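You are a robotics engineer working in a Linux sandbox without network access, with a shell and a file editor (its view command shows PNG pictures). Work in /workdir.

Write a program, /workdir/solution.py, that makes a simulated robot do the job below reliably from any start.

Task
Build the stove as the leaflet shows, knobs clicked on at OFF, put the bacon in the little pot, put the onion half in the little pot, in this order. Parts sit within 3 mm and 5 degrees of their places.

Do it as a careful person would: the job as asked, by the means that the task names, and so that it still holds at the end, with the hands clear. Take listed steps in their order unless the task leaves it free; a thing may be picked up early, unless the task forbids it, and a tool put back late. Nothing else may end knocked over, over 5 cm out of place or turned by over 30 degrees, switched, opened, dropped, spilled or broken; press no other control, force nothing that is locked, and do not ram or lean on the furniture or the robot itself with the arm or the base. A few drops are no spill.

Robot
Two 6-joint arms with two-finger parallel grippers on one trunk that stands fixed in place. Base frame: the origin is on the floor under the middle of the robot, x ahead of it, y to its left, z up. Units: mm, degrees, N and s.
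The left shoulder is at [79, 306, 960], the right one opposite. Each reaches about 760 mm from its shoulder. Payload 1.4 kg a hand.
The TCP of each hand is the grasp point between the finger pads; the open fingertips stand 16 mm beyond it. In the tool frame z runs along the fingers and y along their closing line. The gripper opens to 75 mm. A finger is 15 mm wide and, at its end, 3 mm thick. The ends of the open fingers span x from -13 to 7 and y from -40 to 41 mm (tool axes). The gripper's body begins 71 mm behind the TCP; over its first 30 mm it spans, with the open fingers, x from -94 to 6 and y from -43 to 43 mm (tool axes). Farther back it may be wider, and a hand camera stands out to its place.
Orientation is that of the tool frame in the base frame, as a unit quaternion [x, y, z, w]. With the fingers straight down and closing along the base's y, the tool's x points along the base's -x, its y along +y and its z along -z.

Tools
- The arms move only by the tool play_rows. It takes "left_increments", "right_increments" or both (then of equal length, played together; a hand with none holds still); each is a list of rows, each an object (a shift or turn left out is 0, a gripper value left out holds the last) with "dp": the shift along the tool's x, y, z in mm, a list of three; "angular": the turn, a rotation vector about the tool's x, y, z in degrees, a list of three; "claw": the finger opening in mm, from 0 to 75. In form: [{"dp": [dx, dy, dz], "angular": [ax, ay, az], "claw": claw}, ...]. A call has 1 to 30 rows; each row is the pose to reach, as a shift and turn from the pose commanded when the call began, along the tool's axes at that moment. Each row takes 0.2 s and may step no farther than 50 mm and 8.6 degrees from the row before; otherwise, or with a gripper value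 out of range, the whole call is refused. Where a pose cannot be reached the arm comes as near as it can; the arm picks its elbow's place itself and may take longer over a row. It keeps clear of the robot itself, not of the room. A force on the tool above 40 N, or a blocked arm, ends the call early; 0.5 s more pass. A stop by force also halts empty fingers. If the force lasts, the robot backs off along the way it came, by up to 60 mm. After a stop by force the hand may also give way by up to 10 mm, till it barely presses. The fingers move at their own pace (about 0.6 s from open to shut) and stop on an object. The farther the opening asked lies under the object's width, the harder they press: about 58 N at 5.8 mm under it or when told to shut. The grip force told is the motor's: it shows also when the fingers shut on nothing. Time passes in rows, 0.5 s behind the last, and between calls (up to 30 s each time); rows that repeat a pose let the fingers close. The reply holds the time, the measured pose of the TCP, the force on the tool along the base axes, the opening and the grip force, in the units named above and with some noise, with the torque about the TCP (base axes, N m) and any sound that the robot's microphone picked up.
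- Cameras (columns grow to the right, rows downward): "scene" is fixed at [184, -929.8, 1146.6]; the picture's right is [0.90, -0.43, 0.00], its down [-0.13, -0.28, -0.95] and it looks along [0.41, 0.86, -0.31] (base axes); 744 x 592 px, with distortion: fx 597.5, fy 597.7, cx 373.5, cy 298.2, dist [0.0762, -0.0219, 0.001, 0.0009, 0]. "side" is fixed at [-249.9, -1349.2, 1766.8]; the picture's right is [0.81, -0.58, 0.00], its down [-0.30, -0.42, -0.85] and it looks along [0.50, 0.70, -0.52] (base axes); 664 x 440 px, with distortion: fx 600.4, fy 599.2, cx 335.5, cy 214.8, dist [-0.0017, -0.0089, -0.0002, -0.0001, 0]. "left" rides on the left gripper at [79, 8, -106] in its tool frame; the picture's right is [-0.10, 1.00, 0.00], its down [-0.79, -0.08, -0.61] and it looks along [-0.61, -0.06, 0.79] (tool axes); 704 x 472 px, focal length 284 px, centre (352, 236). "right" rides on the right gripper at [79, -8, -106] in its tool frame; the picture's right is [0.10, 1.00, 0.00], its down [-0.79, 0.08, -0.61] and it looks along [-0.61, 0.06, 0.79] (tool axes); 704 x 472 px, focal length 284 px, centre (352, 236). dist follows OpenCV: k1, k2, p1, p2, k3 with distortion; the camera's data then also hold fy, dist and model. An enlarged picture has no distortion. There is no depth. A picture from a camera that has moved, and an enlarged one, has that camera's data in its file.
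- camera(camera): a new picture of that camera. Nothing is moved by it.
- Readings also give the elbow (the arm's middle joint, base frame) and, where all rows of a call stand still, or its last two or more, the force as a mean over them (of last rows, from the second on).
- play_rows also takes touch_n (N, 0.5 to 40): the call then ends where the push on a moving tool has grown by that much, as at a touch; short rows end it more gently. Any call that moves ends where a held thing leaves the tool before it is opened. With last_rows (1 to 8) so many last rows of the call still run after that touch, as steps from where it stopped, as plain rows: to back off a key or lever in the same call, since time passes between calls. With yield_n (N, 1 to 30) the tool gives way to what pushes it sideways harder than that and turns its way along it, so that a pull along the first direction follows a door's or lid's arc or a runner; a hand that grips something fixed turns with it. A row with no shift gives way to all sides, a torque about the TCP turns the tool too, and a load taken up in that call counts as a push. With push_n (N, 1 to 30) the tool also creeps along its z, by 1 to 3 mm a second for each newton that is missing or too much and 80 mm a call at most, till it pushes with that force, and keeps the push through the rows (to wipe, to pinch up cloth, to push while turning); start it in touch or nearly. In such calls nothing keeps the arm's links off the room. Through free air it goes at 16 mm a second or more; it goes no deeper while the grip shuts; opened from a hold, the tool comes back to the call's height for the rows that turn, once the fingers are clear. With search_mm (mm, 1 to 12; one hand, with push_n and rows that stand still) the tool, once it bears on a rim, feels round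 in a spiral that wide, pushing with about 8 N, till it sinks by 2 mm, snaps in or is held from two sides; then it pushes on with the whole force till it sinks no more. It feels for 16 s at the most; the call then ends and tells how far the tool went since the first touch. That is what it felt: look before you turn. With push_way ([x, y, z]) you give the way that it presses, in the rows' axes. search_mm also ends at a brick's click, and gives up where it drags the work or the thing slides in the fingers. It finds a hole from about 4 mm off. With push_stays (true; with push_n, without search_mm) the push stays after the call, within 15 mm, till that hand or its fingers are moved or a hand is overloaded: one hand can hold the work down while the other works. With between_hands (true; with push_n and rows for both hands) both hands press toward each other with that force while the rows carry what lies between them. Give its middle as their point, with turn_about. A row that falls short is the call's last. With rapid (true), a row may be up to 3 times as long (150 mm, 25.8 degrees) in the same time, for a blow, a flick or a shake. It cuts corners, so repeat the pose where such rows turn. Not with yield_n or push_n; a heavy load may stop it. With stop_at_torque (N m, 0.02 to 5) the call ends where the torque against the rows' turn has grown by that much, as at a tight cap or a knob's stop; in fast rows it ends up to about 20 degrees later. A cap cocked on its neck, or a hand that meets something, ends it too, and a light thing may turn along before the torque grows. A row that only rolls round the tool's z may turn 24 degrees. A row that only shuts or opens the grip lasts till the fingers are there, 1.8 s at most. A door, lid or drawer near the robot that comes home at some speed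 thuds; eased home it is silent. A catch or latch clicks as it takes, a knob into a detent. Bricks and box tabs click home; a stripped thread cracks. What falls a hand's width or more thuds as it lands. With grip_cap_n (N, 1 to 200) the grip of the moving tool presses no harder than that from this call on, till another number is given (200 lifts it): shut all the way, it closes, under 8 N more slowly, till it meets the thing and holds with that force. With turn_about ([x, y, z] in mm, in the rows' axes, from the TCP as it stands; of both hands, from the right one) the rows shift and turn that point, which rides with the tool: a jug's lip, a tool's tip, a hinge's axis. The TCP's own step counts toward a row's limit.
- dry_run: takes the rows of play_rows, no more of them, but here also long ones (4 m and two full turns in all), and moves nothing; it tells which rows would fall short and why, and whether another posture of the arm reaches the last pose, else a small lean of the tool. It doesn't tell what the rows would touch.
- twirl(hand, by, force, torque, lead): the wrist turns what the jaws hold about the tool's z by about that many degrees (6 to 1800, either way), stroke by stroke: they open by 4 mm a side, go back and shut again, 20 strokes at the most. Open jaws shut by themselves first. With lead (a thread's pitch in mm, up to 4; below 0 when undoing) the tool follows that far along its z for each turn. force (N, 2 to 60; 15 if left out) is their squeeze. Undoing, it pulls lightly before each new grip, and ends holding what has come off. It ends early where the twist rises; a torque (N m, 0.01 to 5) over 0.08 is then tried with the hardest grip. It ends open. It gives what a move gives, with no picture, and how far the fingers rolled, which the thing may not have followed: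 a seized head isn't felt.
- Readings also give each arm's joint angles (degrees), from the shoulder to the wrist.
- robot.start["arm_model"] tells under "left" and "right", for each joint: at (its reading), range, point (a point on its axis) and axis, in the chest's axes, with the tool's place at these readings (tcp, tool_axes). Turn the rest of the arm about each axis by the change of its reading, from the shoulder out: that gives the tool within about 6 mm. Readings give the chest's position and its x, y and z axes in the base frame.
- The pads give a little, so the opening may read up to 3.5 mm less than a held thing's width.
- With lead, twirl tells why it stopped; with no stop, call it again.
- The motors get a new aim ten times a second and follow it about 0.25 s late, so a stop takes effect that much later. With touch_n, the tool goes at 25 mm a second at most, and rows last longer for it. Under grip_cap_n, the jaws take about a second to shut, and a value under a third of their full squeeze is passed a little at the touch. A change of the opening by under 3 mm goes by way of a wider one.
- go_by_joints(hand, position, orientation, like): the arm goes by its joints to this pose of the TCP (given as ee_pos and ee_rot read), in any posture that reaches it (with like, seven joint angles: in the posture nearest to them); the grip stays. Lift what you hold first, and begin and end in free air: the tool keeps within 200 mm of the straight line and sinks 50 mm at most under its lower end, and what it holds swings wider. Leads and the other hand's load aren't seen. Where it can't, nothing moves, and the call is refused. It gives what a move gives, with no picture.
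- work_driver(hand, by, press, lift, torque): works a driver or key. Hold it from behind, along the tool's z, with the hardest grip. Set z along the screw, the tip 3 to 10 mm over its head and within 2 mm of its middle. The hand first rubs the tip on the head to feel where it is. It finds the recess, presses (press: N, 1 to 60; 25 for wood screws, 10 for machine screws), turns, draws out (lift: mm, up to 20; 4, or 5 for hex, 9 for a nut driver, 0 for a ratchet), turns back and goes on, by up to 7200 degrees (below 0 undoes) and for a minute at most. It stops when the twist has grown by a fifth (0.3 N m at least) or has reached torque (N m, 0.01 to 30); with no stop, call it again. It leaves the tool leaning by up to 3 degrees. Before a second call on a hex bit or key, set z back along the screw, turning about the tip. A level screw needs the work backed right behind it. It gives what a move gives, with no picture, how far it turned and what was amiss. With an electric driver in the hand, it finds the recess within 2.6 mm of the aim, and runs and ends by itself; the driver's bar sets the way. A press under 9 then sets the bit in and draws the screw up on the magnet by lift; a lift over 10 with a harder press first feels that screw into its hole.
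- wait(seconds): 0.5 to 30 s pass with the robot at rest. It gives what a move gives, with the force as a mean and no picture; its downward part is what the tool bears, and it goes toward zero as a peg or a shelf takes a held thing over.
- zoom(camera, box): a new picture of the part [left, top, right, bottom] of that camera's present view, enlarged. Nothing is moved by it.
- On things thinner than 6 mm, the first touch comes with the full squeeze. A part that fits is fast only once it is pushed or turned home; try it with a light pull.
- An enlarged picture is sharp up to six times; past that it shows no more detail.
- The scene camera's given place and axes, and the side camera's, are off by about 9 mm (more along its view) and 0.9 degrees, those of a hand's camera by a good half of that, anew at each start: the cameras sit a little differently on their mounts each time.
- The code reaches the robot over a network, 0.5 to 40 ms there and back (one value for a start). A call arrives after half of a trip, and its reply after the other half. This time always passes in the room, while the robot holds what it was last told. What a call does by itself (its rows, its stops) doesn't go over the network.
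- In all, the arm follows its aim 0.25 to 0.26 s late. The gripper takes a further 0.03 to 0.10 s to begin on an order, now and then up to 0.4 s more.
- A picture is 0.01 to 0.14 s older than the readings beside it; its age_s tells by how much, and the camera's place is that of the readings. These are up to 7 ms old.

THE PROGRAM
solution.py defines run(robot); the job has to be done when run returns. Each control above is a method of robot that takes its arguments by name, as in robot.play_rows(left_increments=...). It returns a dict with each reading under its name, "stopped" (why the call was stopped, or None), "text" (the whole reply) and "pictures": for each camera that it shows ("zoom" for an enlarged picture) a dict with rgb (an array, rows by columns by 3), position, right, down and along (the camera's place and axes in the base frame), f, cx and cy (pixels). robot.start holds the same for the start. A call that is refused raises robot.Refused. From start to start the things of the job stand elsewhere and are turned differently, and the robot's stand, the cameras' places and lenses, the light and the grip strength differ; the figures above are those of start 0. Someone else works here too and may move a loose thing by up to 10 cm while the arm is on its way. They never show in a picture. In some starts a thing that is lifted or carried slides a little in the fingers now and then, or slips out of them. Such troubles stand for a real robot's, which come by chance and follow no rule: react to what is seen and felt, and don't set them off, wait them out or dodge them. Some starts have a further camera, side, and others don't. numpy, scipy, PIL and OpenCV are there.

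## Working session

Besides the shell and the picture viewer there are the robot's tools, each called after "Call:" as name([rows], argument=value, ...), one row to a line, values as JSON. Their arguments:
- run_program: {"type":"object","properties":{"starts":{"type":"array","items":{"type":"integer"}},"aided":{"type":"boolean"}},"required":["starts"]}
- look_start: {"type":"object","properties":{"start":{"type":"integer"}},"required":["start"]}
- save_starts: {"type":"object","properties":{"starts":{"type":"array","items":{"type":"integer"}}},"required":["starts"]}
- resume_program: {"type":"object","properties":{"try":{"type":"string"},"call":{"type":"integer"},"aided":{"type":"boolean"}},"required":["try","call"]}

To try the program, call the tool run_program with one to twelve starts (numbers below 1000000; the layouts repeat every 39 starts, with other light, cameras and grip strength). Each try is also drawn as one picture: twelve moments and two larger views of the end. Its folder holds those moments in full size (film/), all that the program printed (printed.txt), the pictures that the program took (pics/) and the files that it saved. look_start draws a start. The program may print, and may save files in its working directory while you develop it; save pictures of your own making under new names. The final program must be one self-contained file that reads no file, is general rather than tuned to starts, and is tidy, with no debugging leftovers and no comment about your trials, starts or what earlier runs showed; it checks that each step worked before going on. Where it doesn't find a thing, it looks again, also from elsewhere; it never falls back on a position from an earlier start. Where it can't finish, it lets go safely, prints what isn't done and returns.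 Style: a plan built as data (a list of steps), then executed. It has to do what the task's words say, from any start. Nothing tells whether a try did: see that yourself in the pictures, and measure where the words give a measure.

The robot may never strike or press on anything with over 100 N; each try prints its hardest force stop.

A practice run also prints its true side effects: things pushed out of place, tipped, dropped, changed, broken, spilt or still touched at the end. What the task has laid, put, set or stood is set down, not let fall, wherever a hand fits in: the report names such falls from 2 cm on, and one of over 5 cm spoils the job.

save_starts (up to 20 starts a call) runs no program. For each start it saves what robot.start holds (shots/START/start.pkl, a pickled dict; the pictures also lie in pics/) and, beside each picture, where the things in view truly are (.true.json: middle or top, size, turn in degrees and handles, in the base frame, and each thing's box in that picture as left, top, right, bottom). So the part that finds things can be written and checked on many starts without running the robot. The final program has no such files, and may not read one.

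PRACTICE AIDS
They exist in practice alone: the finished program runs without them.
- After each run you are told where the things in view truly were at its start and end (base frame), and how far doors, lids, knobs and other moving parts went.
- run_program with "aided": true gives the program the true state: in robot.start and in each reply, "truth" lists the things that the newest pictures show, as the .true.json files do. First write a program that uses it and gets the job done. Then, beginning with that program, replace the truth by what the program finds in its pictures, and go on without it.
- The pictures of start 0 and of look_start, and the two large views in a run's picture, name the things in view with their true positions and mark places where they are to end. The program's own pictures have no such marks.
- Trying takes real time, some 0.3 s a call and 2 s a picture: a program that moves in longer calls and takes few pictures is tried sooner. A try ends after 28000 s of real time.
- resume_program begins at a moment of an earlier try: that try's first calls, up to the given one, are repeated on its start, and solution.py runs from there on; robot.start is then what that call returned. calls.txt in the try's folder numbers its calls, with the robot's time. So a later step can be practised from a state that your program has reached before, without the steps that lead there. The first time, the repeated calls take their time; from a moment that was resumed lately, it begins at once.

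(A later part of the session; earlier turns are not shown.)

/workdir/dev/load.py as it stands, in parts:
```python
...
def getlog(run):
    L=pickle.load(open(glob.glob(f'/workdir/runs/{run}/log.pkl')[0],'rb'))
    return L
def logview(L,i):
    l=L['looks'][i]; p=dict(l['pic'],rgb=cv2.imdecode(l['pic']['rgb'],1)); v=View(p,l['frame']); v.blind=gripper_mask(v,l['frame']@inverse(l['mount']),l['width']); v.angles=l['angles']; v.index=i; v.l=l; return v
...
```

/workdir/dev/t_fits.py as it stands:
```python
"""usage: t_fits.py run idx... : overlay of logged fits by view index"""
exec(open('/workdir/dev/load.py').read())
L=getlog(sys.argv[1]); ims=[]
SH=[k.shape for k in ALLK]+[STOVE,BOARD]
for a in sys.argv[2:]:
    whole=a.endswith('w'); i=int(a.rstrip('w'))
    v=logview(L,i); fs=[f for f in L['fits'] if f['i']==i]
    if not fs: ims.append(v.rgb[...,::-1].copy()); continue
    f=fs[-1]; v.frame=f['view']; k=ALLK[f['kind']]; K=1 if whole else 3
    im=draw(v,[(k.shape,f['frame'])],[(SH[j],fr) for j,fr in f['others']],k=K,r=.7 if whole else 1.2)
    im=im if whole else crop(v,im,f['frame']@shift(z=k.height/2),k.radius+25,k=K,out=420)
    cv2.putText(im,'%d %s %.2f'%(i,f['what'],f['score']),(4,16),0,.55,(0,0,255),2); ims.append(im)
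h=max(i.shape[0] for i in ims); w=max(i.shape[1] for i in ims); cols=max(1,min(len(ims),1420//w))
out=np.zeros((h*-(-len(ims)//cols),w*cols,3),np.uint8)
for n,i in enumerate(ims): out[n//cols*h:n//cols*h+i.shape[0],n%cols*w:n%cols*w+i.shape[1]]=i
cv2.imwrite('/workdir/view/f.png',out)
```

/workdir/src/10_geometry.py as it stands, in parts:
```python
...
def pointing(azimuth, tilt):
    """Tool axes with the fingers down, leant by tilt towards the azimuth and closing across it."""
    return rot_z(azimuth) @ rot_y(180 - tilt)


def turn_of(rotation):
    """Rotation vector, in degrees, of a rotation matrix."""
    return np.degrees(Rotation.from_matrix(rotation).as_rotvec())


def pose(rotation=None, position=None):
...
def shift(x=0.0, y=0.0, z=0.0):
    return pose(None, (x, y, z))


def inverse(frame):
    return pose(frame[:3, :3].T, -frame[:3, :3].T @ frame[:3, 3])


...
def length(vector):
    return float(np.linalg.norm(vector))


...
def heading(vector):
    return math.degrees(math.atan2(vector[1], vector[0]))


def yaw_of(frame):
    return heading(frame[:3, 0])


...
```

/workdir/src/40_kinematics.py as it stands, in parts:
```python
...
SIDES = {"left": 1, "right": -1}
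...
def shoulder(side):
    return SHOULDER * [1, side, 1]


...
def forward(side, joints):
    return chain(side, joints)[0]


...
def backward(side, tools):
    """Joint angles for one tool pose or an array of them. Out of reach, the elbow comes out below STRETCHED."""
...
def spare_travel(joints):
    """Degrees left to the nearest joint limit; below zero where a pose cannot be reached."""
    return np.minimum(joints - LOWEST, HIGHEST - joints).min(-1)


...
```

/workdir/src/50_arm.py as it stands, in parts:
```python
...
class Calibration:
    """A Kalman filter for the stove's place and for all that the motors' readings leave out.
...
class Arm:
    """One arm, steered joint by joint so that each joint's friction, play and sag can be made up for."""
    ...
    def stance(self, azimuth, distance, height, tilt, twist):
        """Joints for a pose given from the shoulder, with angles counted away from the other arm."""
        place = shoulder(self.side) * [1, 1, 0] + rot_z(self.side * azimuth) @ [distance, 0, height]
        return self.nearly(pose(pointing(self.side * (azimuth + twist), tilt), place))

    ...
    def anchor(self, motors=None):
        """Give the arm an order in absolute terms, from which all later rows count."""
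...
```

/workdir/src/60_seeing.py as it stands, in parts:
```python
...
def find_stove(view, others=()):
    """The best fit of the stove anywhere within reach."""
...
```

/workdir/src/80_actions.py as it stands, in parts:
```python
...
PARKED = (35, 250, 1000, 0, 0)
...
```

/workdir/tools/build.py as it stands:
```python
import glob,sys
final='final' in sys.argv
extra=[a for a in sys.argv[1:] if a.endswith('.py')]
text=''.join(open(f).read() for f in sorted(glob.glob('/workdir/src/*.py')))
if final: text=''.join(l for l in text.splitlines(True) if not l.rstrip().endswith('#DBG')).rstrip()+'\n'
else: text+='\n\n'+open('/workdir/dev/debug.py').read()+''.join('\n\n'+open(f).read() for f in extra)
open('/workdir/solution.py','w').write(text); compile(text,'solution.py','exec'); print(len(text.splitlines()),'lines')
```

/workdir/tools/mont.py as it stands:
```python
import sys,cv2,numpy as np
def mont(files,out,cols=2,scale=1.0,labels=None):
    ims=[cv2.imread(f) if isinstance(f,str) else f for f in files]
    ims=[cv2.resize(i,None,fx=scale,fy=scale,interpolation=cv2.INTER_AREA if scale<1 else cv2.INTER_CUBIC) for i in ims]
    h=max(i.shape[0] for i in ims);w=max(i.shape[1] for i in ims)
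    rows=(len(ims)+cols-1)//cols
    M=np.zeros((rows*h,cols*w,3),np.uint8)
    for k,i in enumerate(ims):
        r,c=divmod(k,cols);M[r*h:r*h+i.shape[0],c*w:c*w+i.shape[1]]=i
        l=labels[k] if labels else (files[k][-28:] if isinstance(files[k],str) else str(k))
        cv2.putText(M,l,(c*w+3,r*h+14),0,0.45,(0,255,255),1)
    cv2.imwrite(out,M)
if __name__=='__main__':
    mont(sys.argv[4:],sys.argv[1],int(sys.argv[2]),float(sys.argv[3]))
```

View /workdir/view/f.png

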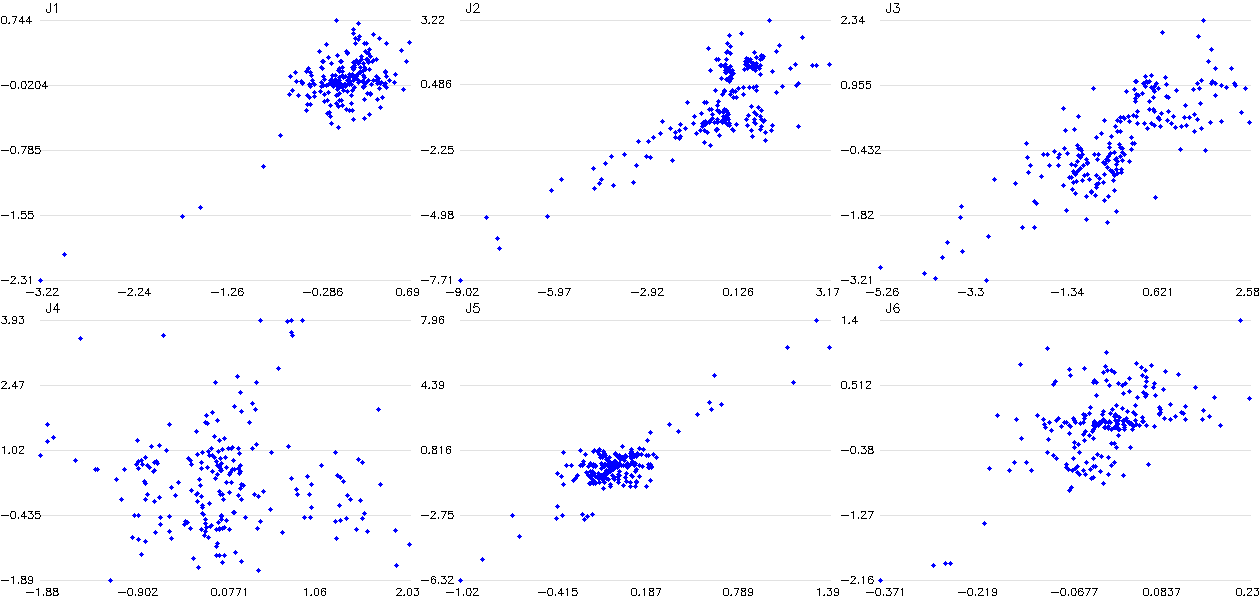

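```bash
cd /workdir && cut -c1-230 runs/015_start12/dbg.txt | sed 's/  */ /g' | awk '/put the bacon/{f=1} f' | head -24; cut -c1-200 runs/015_start4/dbg.txt | sed 's/  */ /g'; python dev/t_fits.py 015_start12 52w 53w 59w 60w
```

```text
STEP put the bacon in the little pot 583.19
 leg bacon right 15.61 tilt 20.00 final False [ 23.15 27.47 131.44 34.54 86.75 23.18] [30.4 46.68 97.19 57. 85.74 9.49]
 inspect #52 bacon 0.70 230 [ 4.22 0.46 2.33 -0.87 -14.73 -1.24] lean 22.69 z 744.54
 leg bacon right 49.34 tilt 20.00 final False [ 28.27 13.12 144.4 23.01 93.13 30.32] [30.38 45.66 96.99 58.21 85.74 9.48]
 inspect #53 bacon 0.22 204 [ 24.63 0.56 6.48 34.87 -5.32 -176.02] lean 0.17 z 751.02
candidate bacon [338.25 57.1 793.08] 0.76 0.42 [352.23 69.17 790.91] 0.98 -127.67
candidate bacon [338.25 57.1 793.08] 0.76 0.34 [332.55 54.99 793.13] 0.18 137.18
candidate bacon [338.25 57.1 793.08] 0.76 0.39 [360.46 79.56 791.98] 0.55 -129.42
TROUBLE the bacon is not where it was
candidate bacon [ 228.25 -207.9 741.08] 0.70 0.59 [ 230.49 -201.04 744.25] 7.29 90.46
candidate bacon [ 228.25 -207.9 741.08] 0.70 0.37 [ 234.39 -199.68 742.38] 35.53 -91.97
candidate bacon [ 228.25 -207.9 741.08] 0.70 0.42 [ 233.23 -205.04 751.37] 36.07 -1.81
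 leg bacon right 15.44 tilt 20.00 final False [ 21.34 26.89 131.87 34.16 84.16 20.1 ] [30.4 46.68 97.19 57. 85.74 9.49]
 inspect #59 bacon 0.70 230 [-2.4 0.26 -6.12 -0.74 7.24 -1.49] lean 0.06 z 738.14
 leg bacon left 11.29 tilt 44.00 final True [ 67.57 45.76 100.86 -8.05 73.29 -16.68] [ 31.69 27.83 103.19 5.76 90.96 1.63]
 REPLY None (left hand out of reach, approached as far as the arm can: row 15 (row 15: the arm would meet the robot's body; short by 7.0 mm and 0.0 degrees)) ()
 inspect #60 bacon 0.61 213 [-2.47 -3.3 0.32 0.09 0.26 -0.28] lean 0.30 z 738.46
 leg bacon right 15.62 tilt 10.00 final False [ 21.47 25.46 135.37 29.85 85.34 22.36] [ 33.27 37.84 108.57 44.68 88.61 3.05]
 inspect #61 bacon 0.71 230 [ 2.5 3.44 -0.58 -0.22 -0.44 0.21] lean 0.20 z 737.88
 leg bacon left 12.73 tilt 44.00 final True [ 67.6 45.72 101.13 -8.44 73.35 -16.8 ] [ 31.69 27.83 103.19 5.76 90.96 1.63]
 REPLY None (left hand out of reach, approached as far as the arm can: row 1 (row 1: joint 4 at its end (1 is at the shoulder); short by 25.0 mm and 3.0 degrees)) ()
 inspect #62 bacon 0.00 0 [-228.12 200.63 -737.88 0.2 0.09 -88.85] lean 0.00 z 0.00
candidate bacon [338.25 107.1 793.08] 0.85 0.36 [347.23 98.35 792.91] 0.61 135.09
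candidate bacon [338.25 107.1 793.08] 0.85 0.30 [371.78 83.32 792.43] 0.28 46.58
 stove 0.70 737.10 [-2.25 -2.14 1.3 -0.2 0.13 -0.07]
 stove 0.72 607.90 [ 1.7 -0.84 -1.83 -0.12 0.19 0.05]
 stove 0.73 407.70 [-1.24 0.79 -0.66 -0.16 0.05 -0.07]
 stove 0.66 682.60 [-0.78 3.24 0.07 0.1 0.12 0.36]
 stove 0.70 276.30 [-0.9 -0.73 -0.04 0.01 0.02 -0.18]
```

View /workdir/view/f.png

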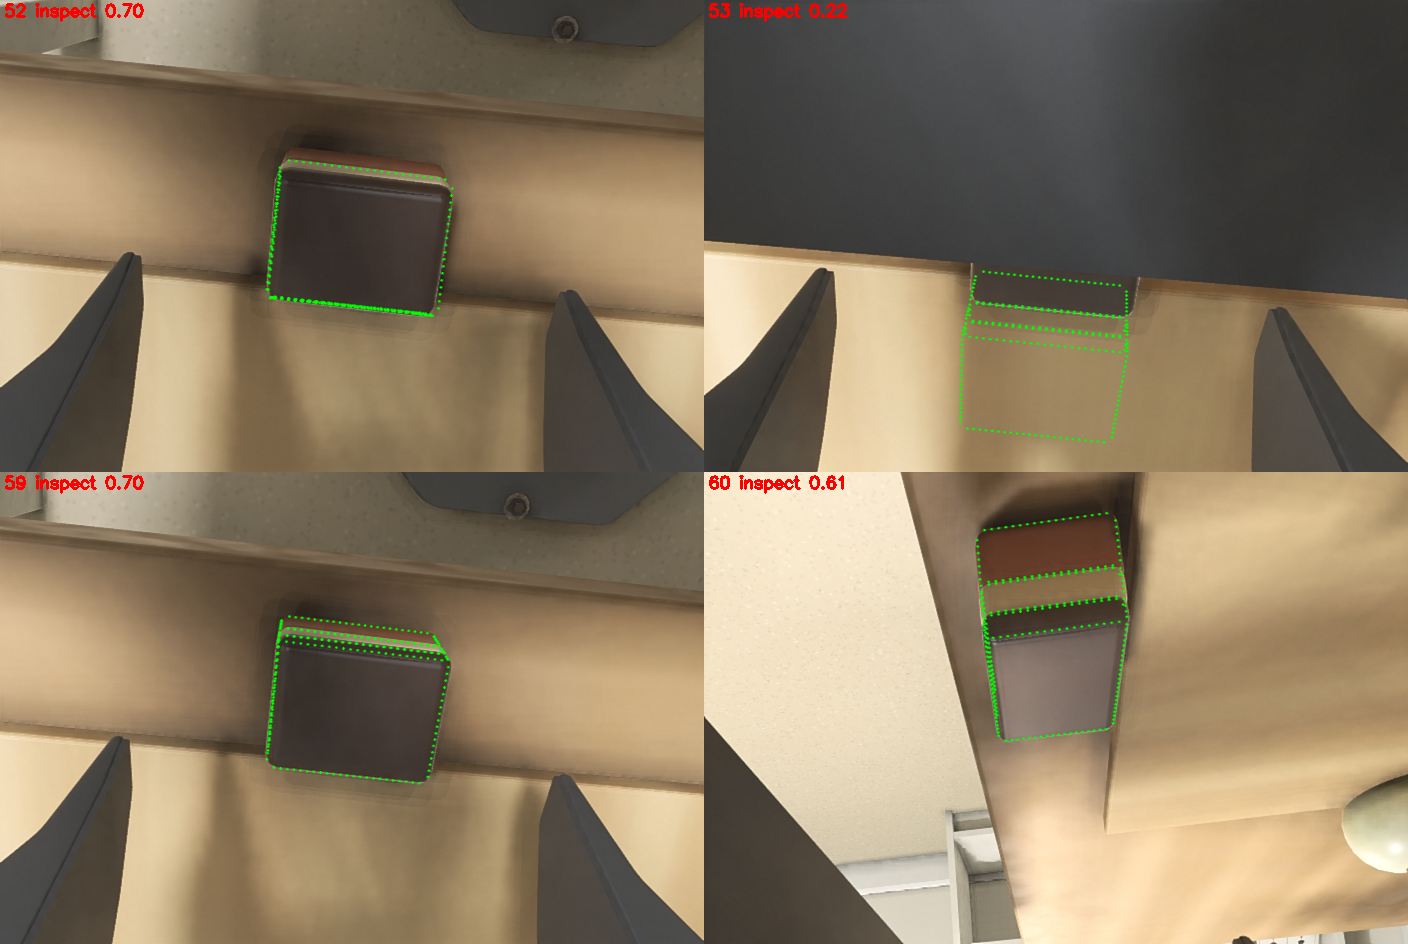

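```bash
cd /workdir && python - <<'E'
exec(open('/workdir/dev/load.py').read())
L=getlog('015_start4'); ims=[cv2.resize(logview(L,i).rgb[...,::-1],None,fx=.5,fy=.5,interpolation=cv2.INTER_AREA) for i in range(4,len(L['looks']))]
while len(ims)%3: ims.append(0*ims[0])
cv2.imwrite('view/g.png',np.vstack([np.hstack(ims[i:i+3]) for i in range(0,len(ims),3)]))
for i in range(6,len(L['looks'])):
    f=find_stove(logview(L,i)); print(i,f.score,f.count,f.frame[:3,3],yaw_of(f.frame))
E
```

```text
6 0.042956293564407354 747.0 [ 255.67 -459.76  783.57] -83.4531258211825
7 0.2305030675673942 494.59999999999997 [622.35 -26.12 831.83] 0.06163018932595518
8 0.35499457023630854 504.5 [554.86 187.91 784.52] 169.77042105919085
9 0.09431497070837777 416.29999999999995 [245.58  90.79 781.23] -97.96785281745518
10 0.19980357894826173 361.5 [ 231.16 -396.62  764.58] 88.98233496217811
11 0.07064112120446739 415.1 [ 608.8  -480.76  774.06] -49.18559830719959
12 0.22556176539431966 364.70000000000005 [273.4  268.04 792.84] -90.70261447257808
```

View /workdir/view/g.png

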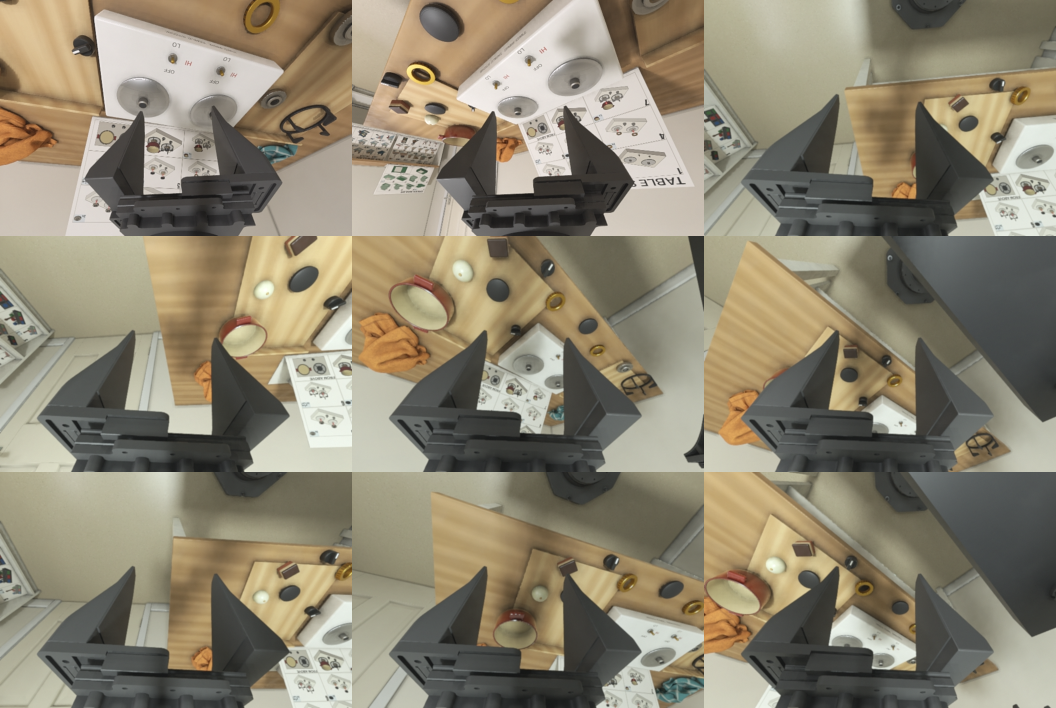

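```bash
cd /workdir && cat > dev/x_probe.py <<'E'
def run(robot):
    import re
    cal=Calibration(); arms=[Arm(robot,h,cal) for h in SIDES]; rng=np.random.default_rng(0); out=[]
    for arm in arms: arm.anchor(arm.stance(*PARKED))
    for arm in arms:
        arm.anchor(arm.stance(-10,330,980,0,0)); origin=inverse(forward(arm.side,arm.order)); n=0
        while n<160:
            y=arm.side*rng.uniform(-330,560); z=rng.uniform(755,900) if rng.random()<.6 else rng.uniform(755,1020); p=np.array([400,y,z])
            az=heading(np.array([230,y,z])-shoulder(arm.side))+rng.uniform(-100,100)*(rng.random()<.6); tilt=rng.uniform(-20,50)
            xs=np.arange(380,119,-10); Ts=np.array([pose(pointing(az,tilt),(x,y,z)) for x in xs]); sp=spare_travel(backward(arm.side,Ts))
            ok=np.flatnonzero(sp>2)
            if len(ok)<8 or xs[ok[-1]]>230 or (np.diff(ok)>1).any(): continue
            Ts=np.concatenate([[shift(z=max(0,930-z))@Ts[ok[0]]],Ts[ok]])
            rows=[{"dp":m[:3,3].tolist(),"angular":turn_of(m[:3,:3]).tolist()} for m in origin@Ts]
            try: t=robot.dry_run(**{arm.hand+'_increments':rows})['text']
            except robot.Refused as e: t='REFUSED '+str(e)
            out.append((arm.side,Ts,t)); n+=1
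        arm.anchor(arm.stance(*PARKED))
    pickle.dump(out,open('dry.pkl','wb'))
E
python tools/build.py dev/x_probe.py; cat > /tmp/a.py <<'E'
exec(open('/workdir/dev/load.py').read())
for run in ('015_start9','015_start12'):
    L=getlog(run)
    for i,c in enumerate(L['calls']):
        if c[2].get('stopped') and 'held' in c[2]['stopped']:
            print(run,L['calls'][i-1][2]['left_ee_pos'],'->',c[2]['left_ee_pos'],c[2]['left_width'],c[2].get('heard'),[np.round(length(r['dp'])) for r in c[1]['left_increments']][:12])
for run,tm in (('012_start12',190),('014_start12',30),('015_start9',220),('015_start12',200),('015_start4',999)):
    L=getlog(run)
    for h in SIDES:
        F=[f for f in L['follow'] if f['h']==h and (f['clock']<tm or h=='right') and len(f['path'])>6 and f['load']<2]
        if len(F)<4: continue
        E=np.array([f['got']-f['want'] for f in F]); W=np.array([f['ways'] for f in F]); D=np.array([abs(f['path'][-1]-f['path'][-4]) for f in F])>.5
        r=[np.linalg.lstsq(np.c_[W[D[:,j],j],np.ones(D[:,j].sum())],E[D[:,j],j],rcond=None)[0] for j in range(6)]
        print(run,h,len(F),'over',np.array(r)[:,0],'bias',np.array(r)[:,1],'sd',np.array([np.std(E[D[:,j],j]-r[j][0]*W[D[:,j],j]) for j in range(6)]))
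E
python /tmp/a.py
```

```text
1757 lines
015_start9 [266.9, -103.5, 771.6] -> [272.4, -106.3, 881.5] 0.0 None [np.float64(11.0), np.float64(25.0), np.float64(43.0), np.float64(60.0), np.float64(77.0), np.float64(95.0), np.float64(109.0), np.float64(114.0), np.float64(116.0), np.float64(104.0), np.float64(131.0), np.float64(166.0)]
015_start12 [268.0, 83.7, 766.0] -> [276.4, 83.4, 876.4] 0.0 None [np.float64(22.0), np.float64(35.0), np.float64(52.0), np.float64(69.0), np.float64(86.0), np.float64(104.0), np.float64(118.0), np.float64(123.0), np.float64(113.0), np.float64(119.0), np.float64(128.0), np.float64(141.0)]
012_start12 left 16 over [ 0.25  0.08 -0.12 -0.12  0.02 -0.16] bias [ 0.18 -0.12 -0.08  0.1   0.1   0.09] sd [0.13 0.4  0.36 0.38 0.   0.12]
012_start12 right 16 over [ 0.2   0.07  0.2   0.08 -0.02  0.13] bias [ 0.06  0.18 -0.39  0.29 -0.07  0.07] sd [0.17 0.35 0.53 0.38 0.   0.04]
014_start12 left 4 over [ 0.31  0.09 -0.02  0.04  0.02 -0.11] bias [ 0.14 -0.08  0.05 -0.04 -0.04 -0.11] sd [0.07 0.27 0.18 0.12 0.   0.  ]
015_start9 left 16 over [ 0.11  0.07 -0.03 -0.13 -0.11  0.12] bias [ 0.12  0.13 -0.2   0.1  -0.06 -0.05] sd [0.09 0.18 0.27 0.36 0.   0.02]
015_start9 right 31 over [ 0.04  0.04 -0.01 -0.18 -0.05  0.24] bias [ 0.25  0.31 -0.4   0.   -0.15 -0.06] sd [0.18 0.35 0.47 0.5  0.15 0.13]
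015_start12 left 16 over [ 0.25  0.06 -0.11 -0.09  0.1  -0.11] bias [ 0.18  0.01 -0.09  0.05 -0.04 -0.04] sd [0.14 0.29 0.28 0.4  0.   0.13]
015_start12 right 27 over [-0.11  0.37 -0.16 -0.13 -0.02 -0.09] bias [-0.22  0.29 -0.25 -0.23  0.18 -0.23] sd [0.46 0.62 0.61 0.38 0.03 0.54]
015_start4 left 4 over [ 0.17  0.38  0.42  0.16  0.07 -0.01] bias [ 0.13  0.18 -0.27 -0.16  0.27  0.21] sd [0.13 0.14 0.49 0.16 0.   0.  ]
015_start4 right 5 over [0.24 0.08 0.24 0.14 0.22 0.05] bias [-0.07  0.04 -0.23 -0.14  0.01 -0.13] sd [0.14 0.11 0.19 0.   0.   0.04]
```

Call:
run_program(starts=[0], aided=true)

```text
start 0: the program ran to its end; ended at 19 s after 326 calls; force stops 0; side effects: none; picture: runs/016_start0/film.png
truly, at the start (base frame, mm): table stove middle [632.0, 75.0, 775.0], turned -88.0 degrees; alloy ring base middle [485.0, 305.0, 758.0], turned -90.0 degrees; brass flame ring middle [456.0, 82.0, 746.0], turned -32.0 degrees; black flame cover middle [498.0, -145.0, 756.0], turned 89.0 degrees; pan support middle [478.0, 448.0, 774.0], turned -69.0 degrees; alloy ring base middle [466.0, 210.0, 749.0], turned 96.0 degrees; brass flame ring middle [465.0, -63.0, 746.0], turned 143.0 degrees; black flame cover middle [605.0, -153.0, 756.0], turned 65.0 degrees; pan support middle [670.0, 448.0, 774.0], turned -45.0 degrees; little pot middle [693.0, -379.0, 776.0], turned 139.0 degrees; stove knob middle [449.0, -246.0, 762.0], turned 13.0 degrees; stove knob middle [525.0, -262.0, 762.0], turned 9.0 degrees; bacon middle [417.0, -318.0, 758.0], turned 14.0 degrees; little pot top [693.0, -375.0, 752.0], turned -41.0 degrees; onion half middle [541.0, -363.0, 763.0], turned -166.0 degrees; stove grate board middle [600.0, 390.0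, 759.0], turned -90.0 degrees
truly, at the end (base frame, mm): table stove middle [632.0, 75.0, 775.0], turned -88.0 degrees; alloy ring base middle [485.0, 305.0, 758.0], turned -90.0 degrees; brass flame ring middle [456.0, 82.0, 746.0], turned -32.0 degrees; black flame cover middle [498.0, -145.0, 756.0], turned 89.0 degrees; pan support middle [478.0, 448.0, 774.0], turned -69.0 degrees; alloy ring base middle [466.0, 210.0, 749.0], turned 96.0 degrees; brass flame ring middle [465.0, -63.0, 746.0], turned 143.0 degrees; black flame cover middle [605.0, -153.0, 756.0], turned 65.0 degrees; pan support middle [670.0, 448.0, 774.0], turned -45.0 degrees; little pot middle [693.0, -379.0, 776.0], turned 139.0 degrees; stove knob middle [449.0, -246.0, 762.0], turned 13.0 degrees; stove knob middle [525.0, -262.0, 762.0], turned 9.0 degrees; bacon middle [417.0, -318.0, 758.0], turned 14.0 degrees; little pot top [693.0, -375.0, 752.0], turned -41.0 degrees; onion half middle [541.0, -363.0, 763.0], turned -166.0 degrees; stove grate board middle [600.0, 390.0, 759.0], turned -90.0 degrees
```

```bash
cd /workdir && wc -l src/*.py dev/*.py tools/*.py && cat src/00_head.py src/10_geometry.py
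```

```text
    12 src/00_head.py
    90 src/10_geometry.py
   133 src/20_shapes_core.py
   163 src/25_things.py
   186 src/30_vision_core.py
    70 src/35_colours.py
    73 src/40_kinematics.py
    61 src/45_gripper.py
   266 src/50_arm.py
   123 src/55_scene.py
   105 src/60_seeing.py
    94 src/70_planning.py
   286 src/80_actions.py
    35 src/90_run.py
    38 dev/ba.py
    37 dev/debug.py
    38 dev/exp.py
    43 dev/kin.py
    35 dev/load.py
    76 dev/shapes0.py
    14 dev/t2.py
    14 dev/t_arm.py
    36 dev/t_ba.py
    24 dev/t_ba2.py
    32 dev/t_ba3.py
    12 dev/t_bac.py
    20 dev/t_band.py
    22 dev/t_bias.py
     9 dev/t_board.py
    42 dev/t_col.py
     8 dev/t_col2.py
    31 dev/t_find.py
    24 dev/t_fing.py
    12 dev/t_fit.py
    16 dev/t_fits.py
     6 dev/t_follow.py
    33 dev/t_plan.py
    35 dev/t_reg.py
    47 dev/t_reg2.py
     8 dev/t_show.py
    21 dev/x_fine.py
    19 dev/x_probe.py
    25 dev/x_survey.py
     7 tools/build.py
    11 tools/lay.py
    14 tools/mont.py
    19 tools/plot.py
  2525 total
"""Build the table stove as its leaflet shows, then put the bacon and the onion half in the little pot."""

import itertools
import math
from collections import namedtuple

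import cv2
import numpy as np
from scipy.ndimage import maximum_filter
from scipy.spatial.transform import Rotation


# ---------------------------------------------------------------- geometry

UP = np.array([0.0, 0.0, 1.0])


def turn(vector):
    """Rotation matrix of a rotation vector given in degrees."""
    return cv2.Rodrigues(np.radians(np.asarray(vector, float)))[0]


def rot_x(angle):
    c, s = math.cos(math.radians(angle)), math.sin(math.radians(angle))
    return np.array([[1, 0, 0], [0, c, -s], [0, s, c]])


def rot_y(angle):
    c, s = math.cos(math.radians(angle)), math.sin(math.radians(angle))
    return np.array([[c, 0, s], [0, 1, 0], [-s, 0, c]])


def rot_z(angle):
    c, s = math.cos(math.radians(angle)), math.sin(math.radians(angle))
    return np.array([[c, -s, 0], [s, c, 0], [0, 0, 1]])


def pointing(azimuth, tilt):
    """Tool axes with the fingers down, leant by tilt towards the azimuth and closing across it."""
    return rot_z(azimuth) @ rot_y(180 - tilt)


def turn_of(rotation):
    """Rotation vector, in degrees, of a rotation matrix."""
    return np.degrees(Rotation.from_matrix(rotation).as_rotvec())


def pose(rotation=None, position=None):
    result = np.eye(4)
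    if rotation is not None:
        result[:3, :3] = rotation
    if position is not None:
        result[:3, 3] = position
    return result


def shift(x=0.0, y=0.0, z=0.0):
    return pose(None, (x, y, z))


def inverse(frame):
    return pose(frame[:3, :3].T, -frame[:3, :3].T @ frame[:3, 3])


def carry(frame, points):
    return np.asarray(points, float) @ frame[:3, :3].T + frame[:3, 3]


def nudged(frame, step):
    """The frame shifted by step[:3] and turned about its own origin by step[3:], in the outer axes."""
    return pose(turn(step[3:]) @ frame[:3, :3], frame[:3, 3] + step[:3])


def difference(frame, start):
    """The step that nudged() needs to take start to frame."""
    return np.r_[frame[:3, 3] - start[:3, 3], turn_of(frame[:3, :3] @ start[:3, :3].T)]


def unit(vectors):
    return vectors / np.maximum(np.linalg.norm(vectors, axis=-1, keepdims=True), 1e-9)


def length(vector):
    return float(np.linalg.norm(vector))


def wrap(angle, period=360.0):
    return (angle + period / 2) % period - period / 2


def heading(vector):
    return math.degrees(math.atan2(vector[1], vector[0]))


def yaw_of(frame):
    return heading(frame[:3, 0])


def lean_of(frame):
    return math.degrees(math.acos(min(1.0, max(-1.0, frame[2, 2]))))
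```

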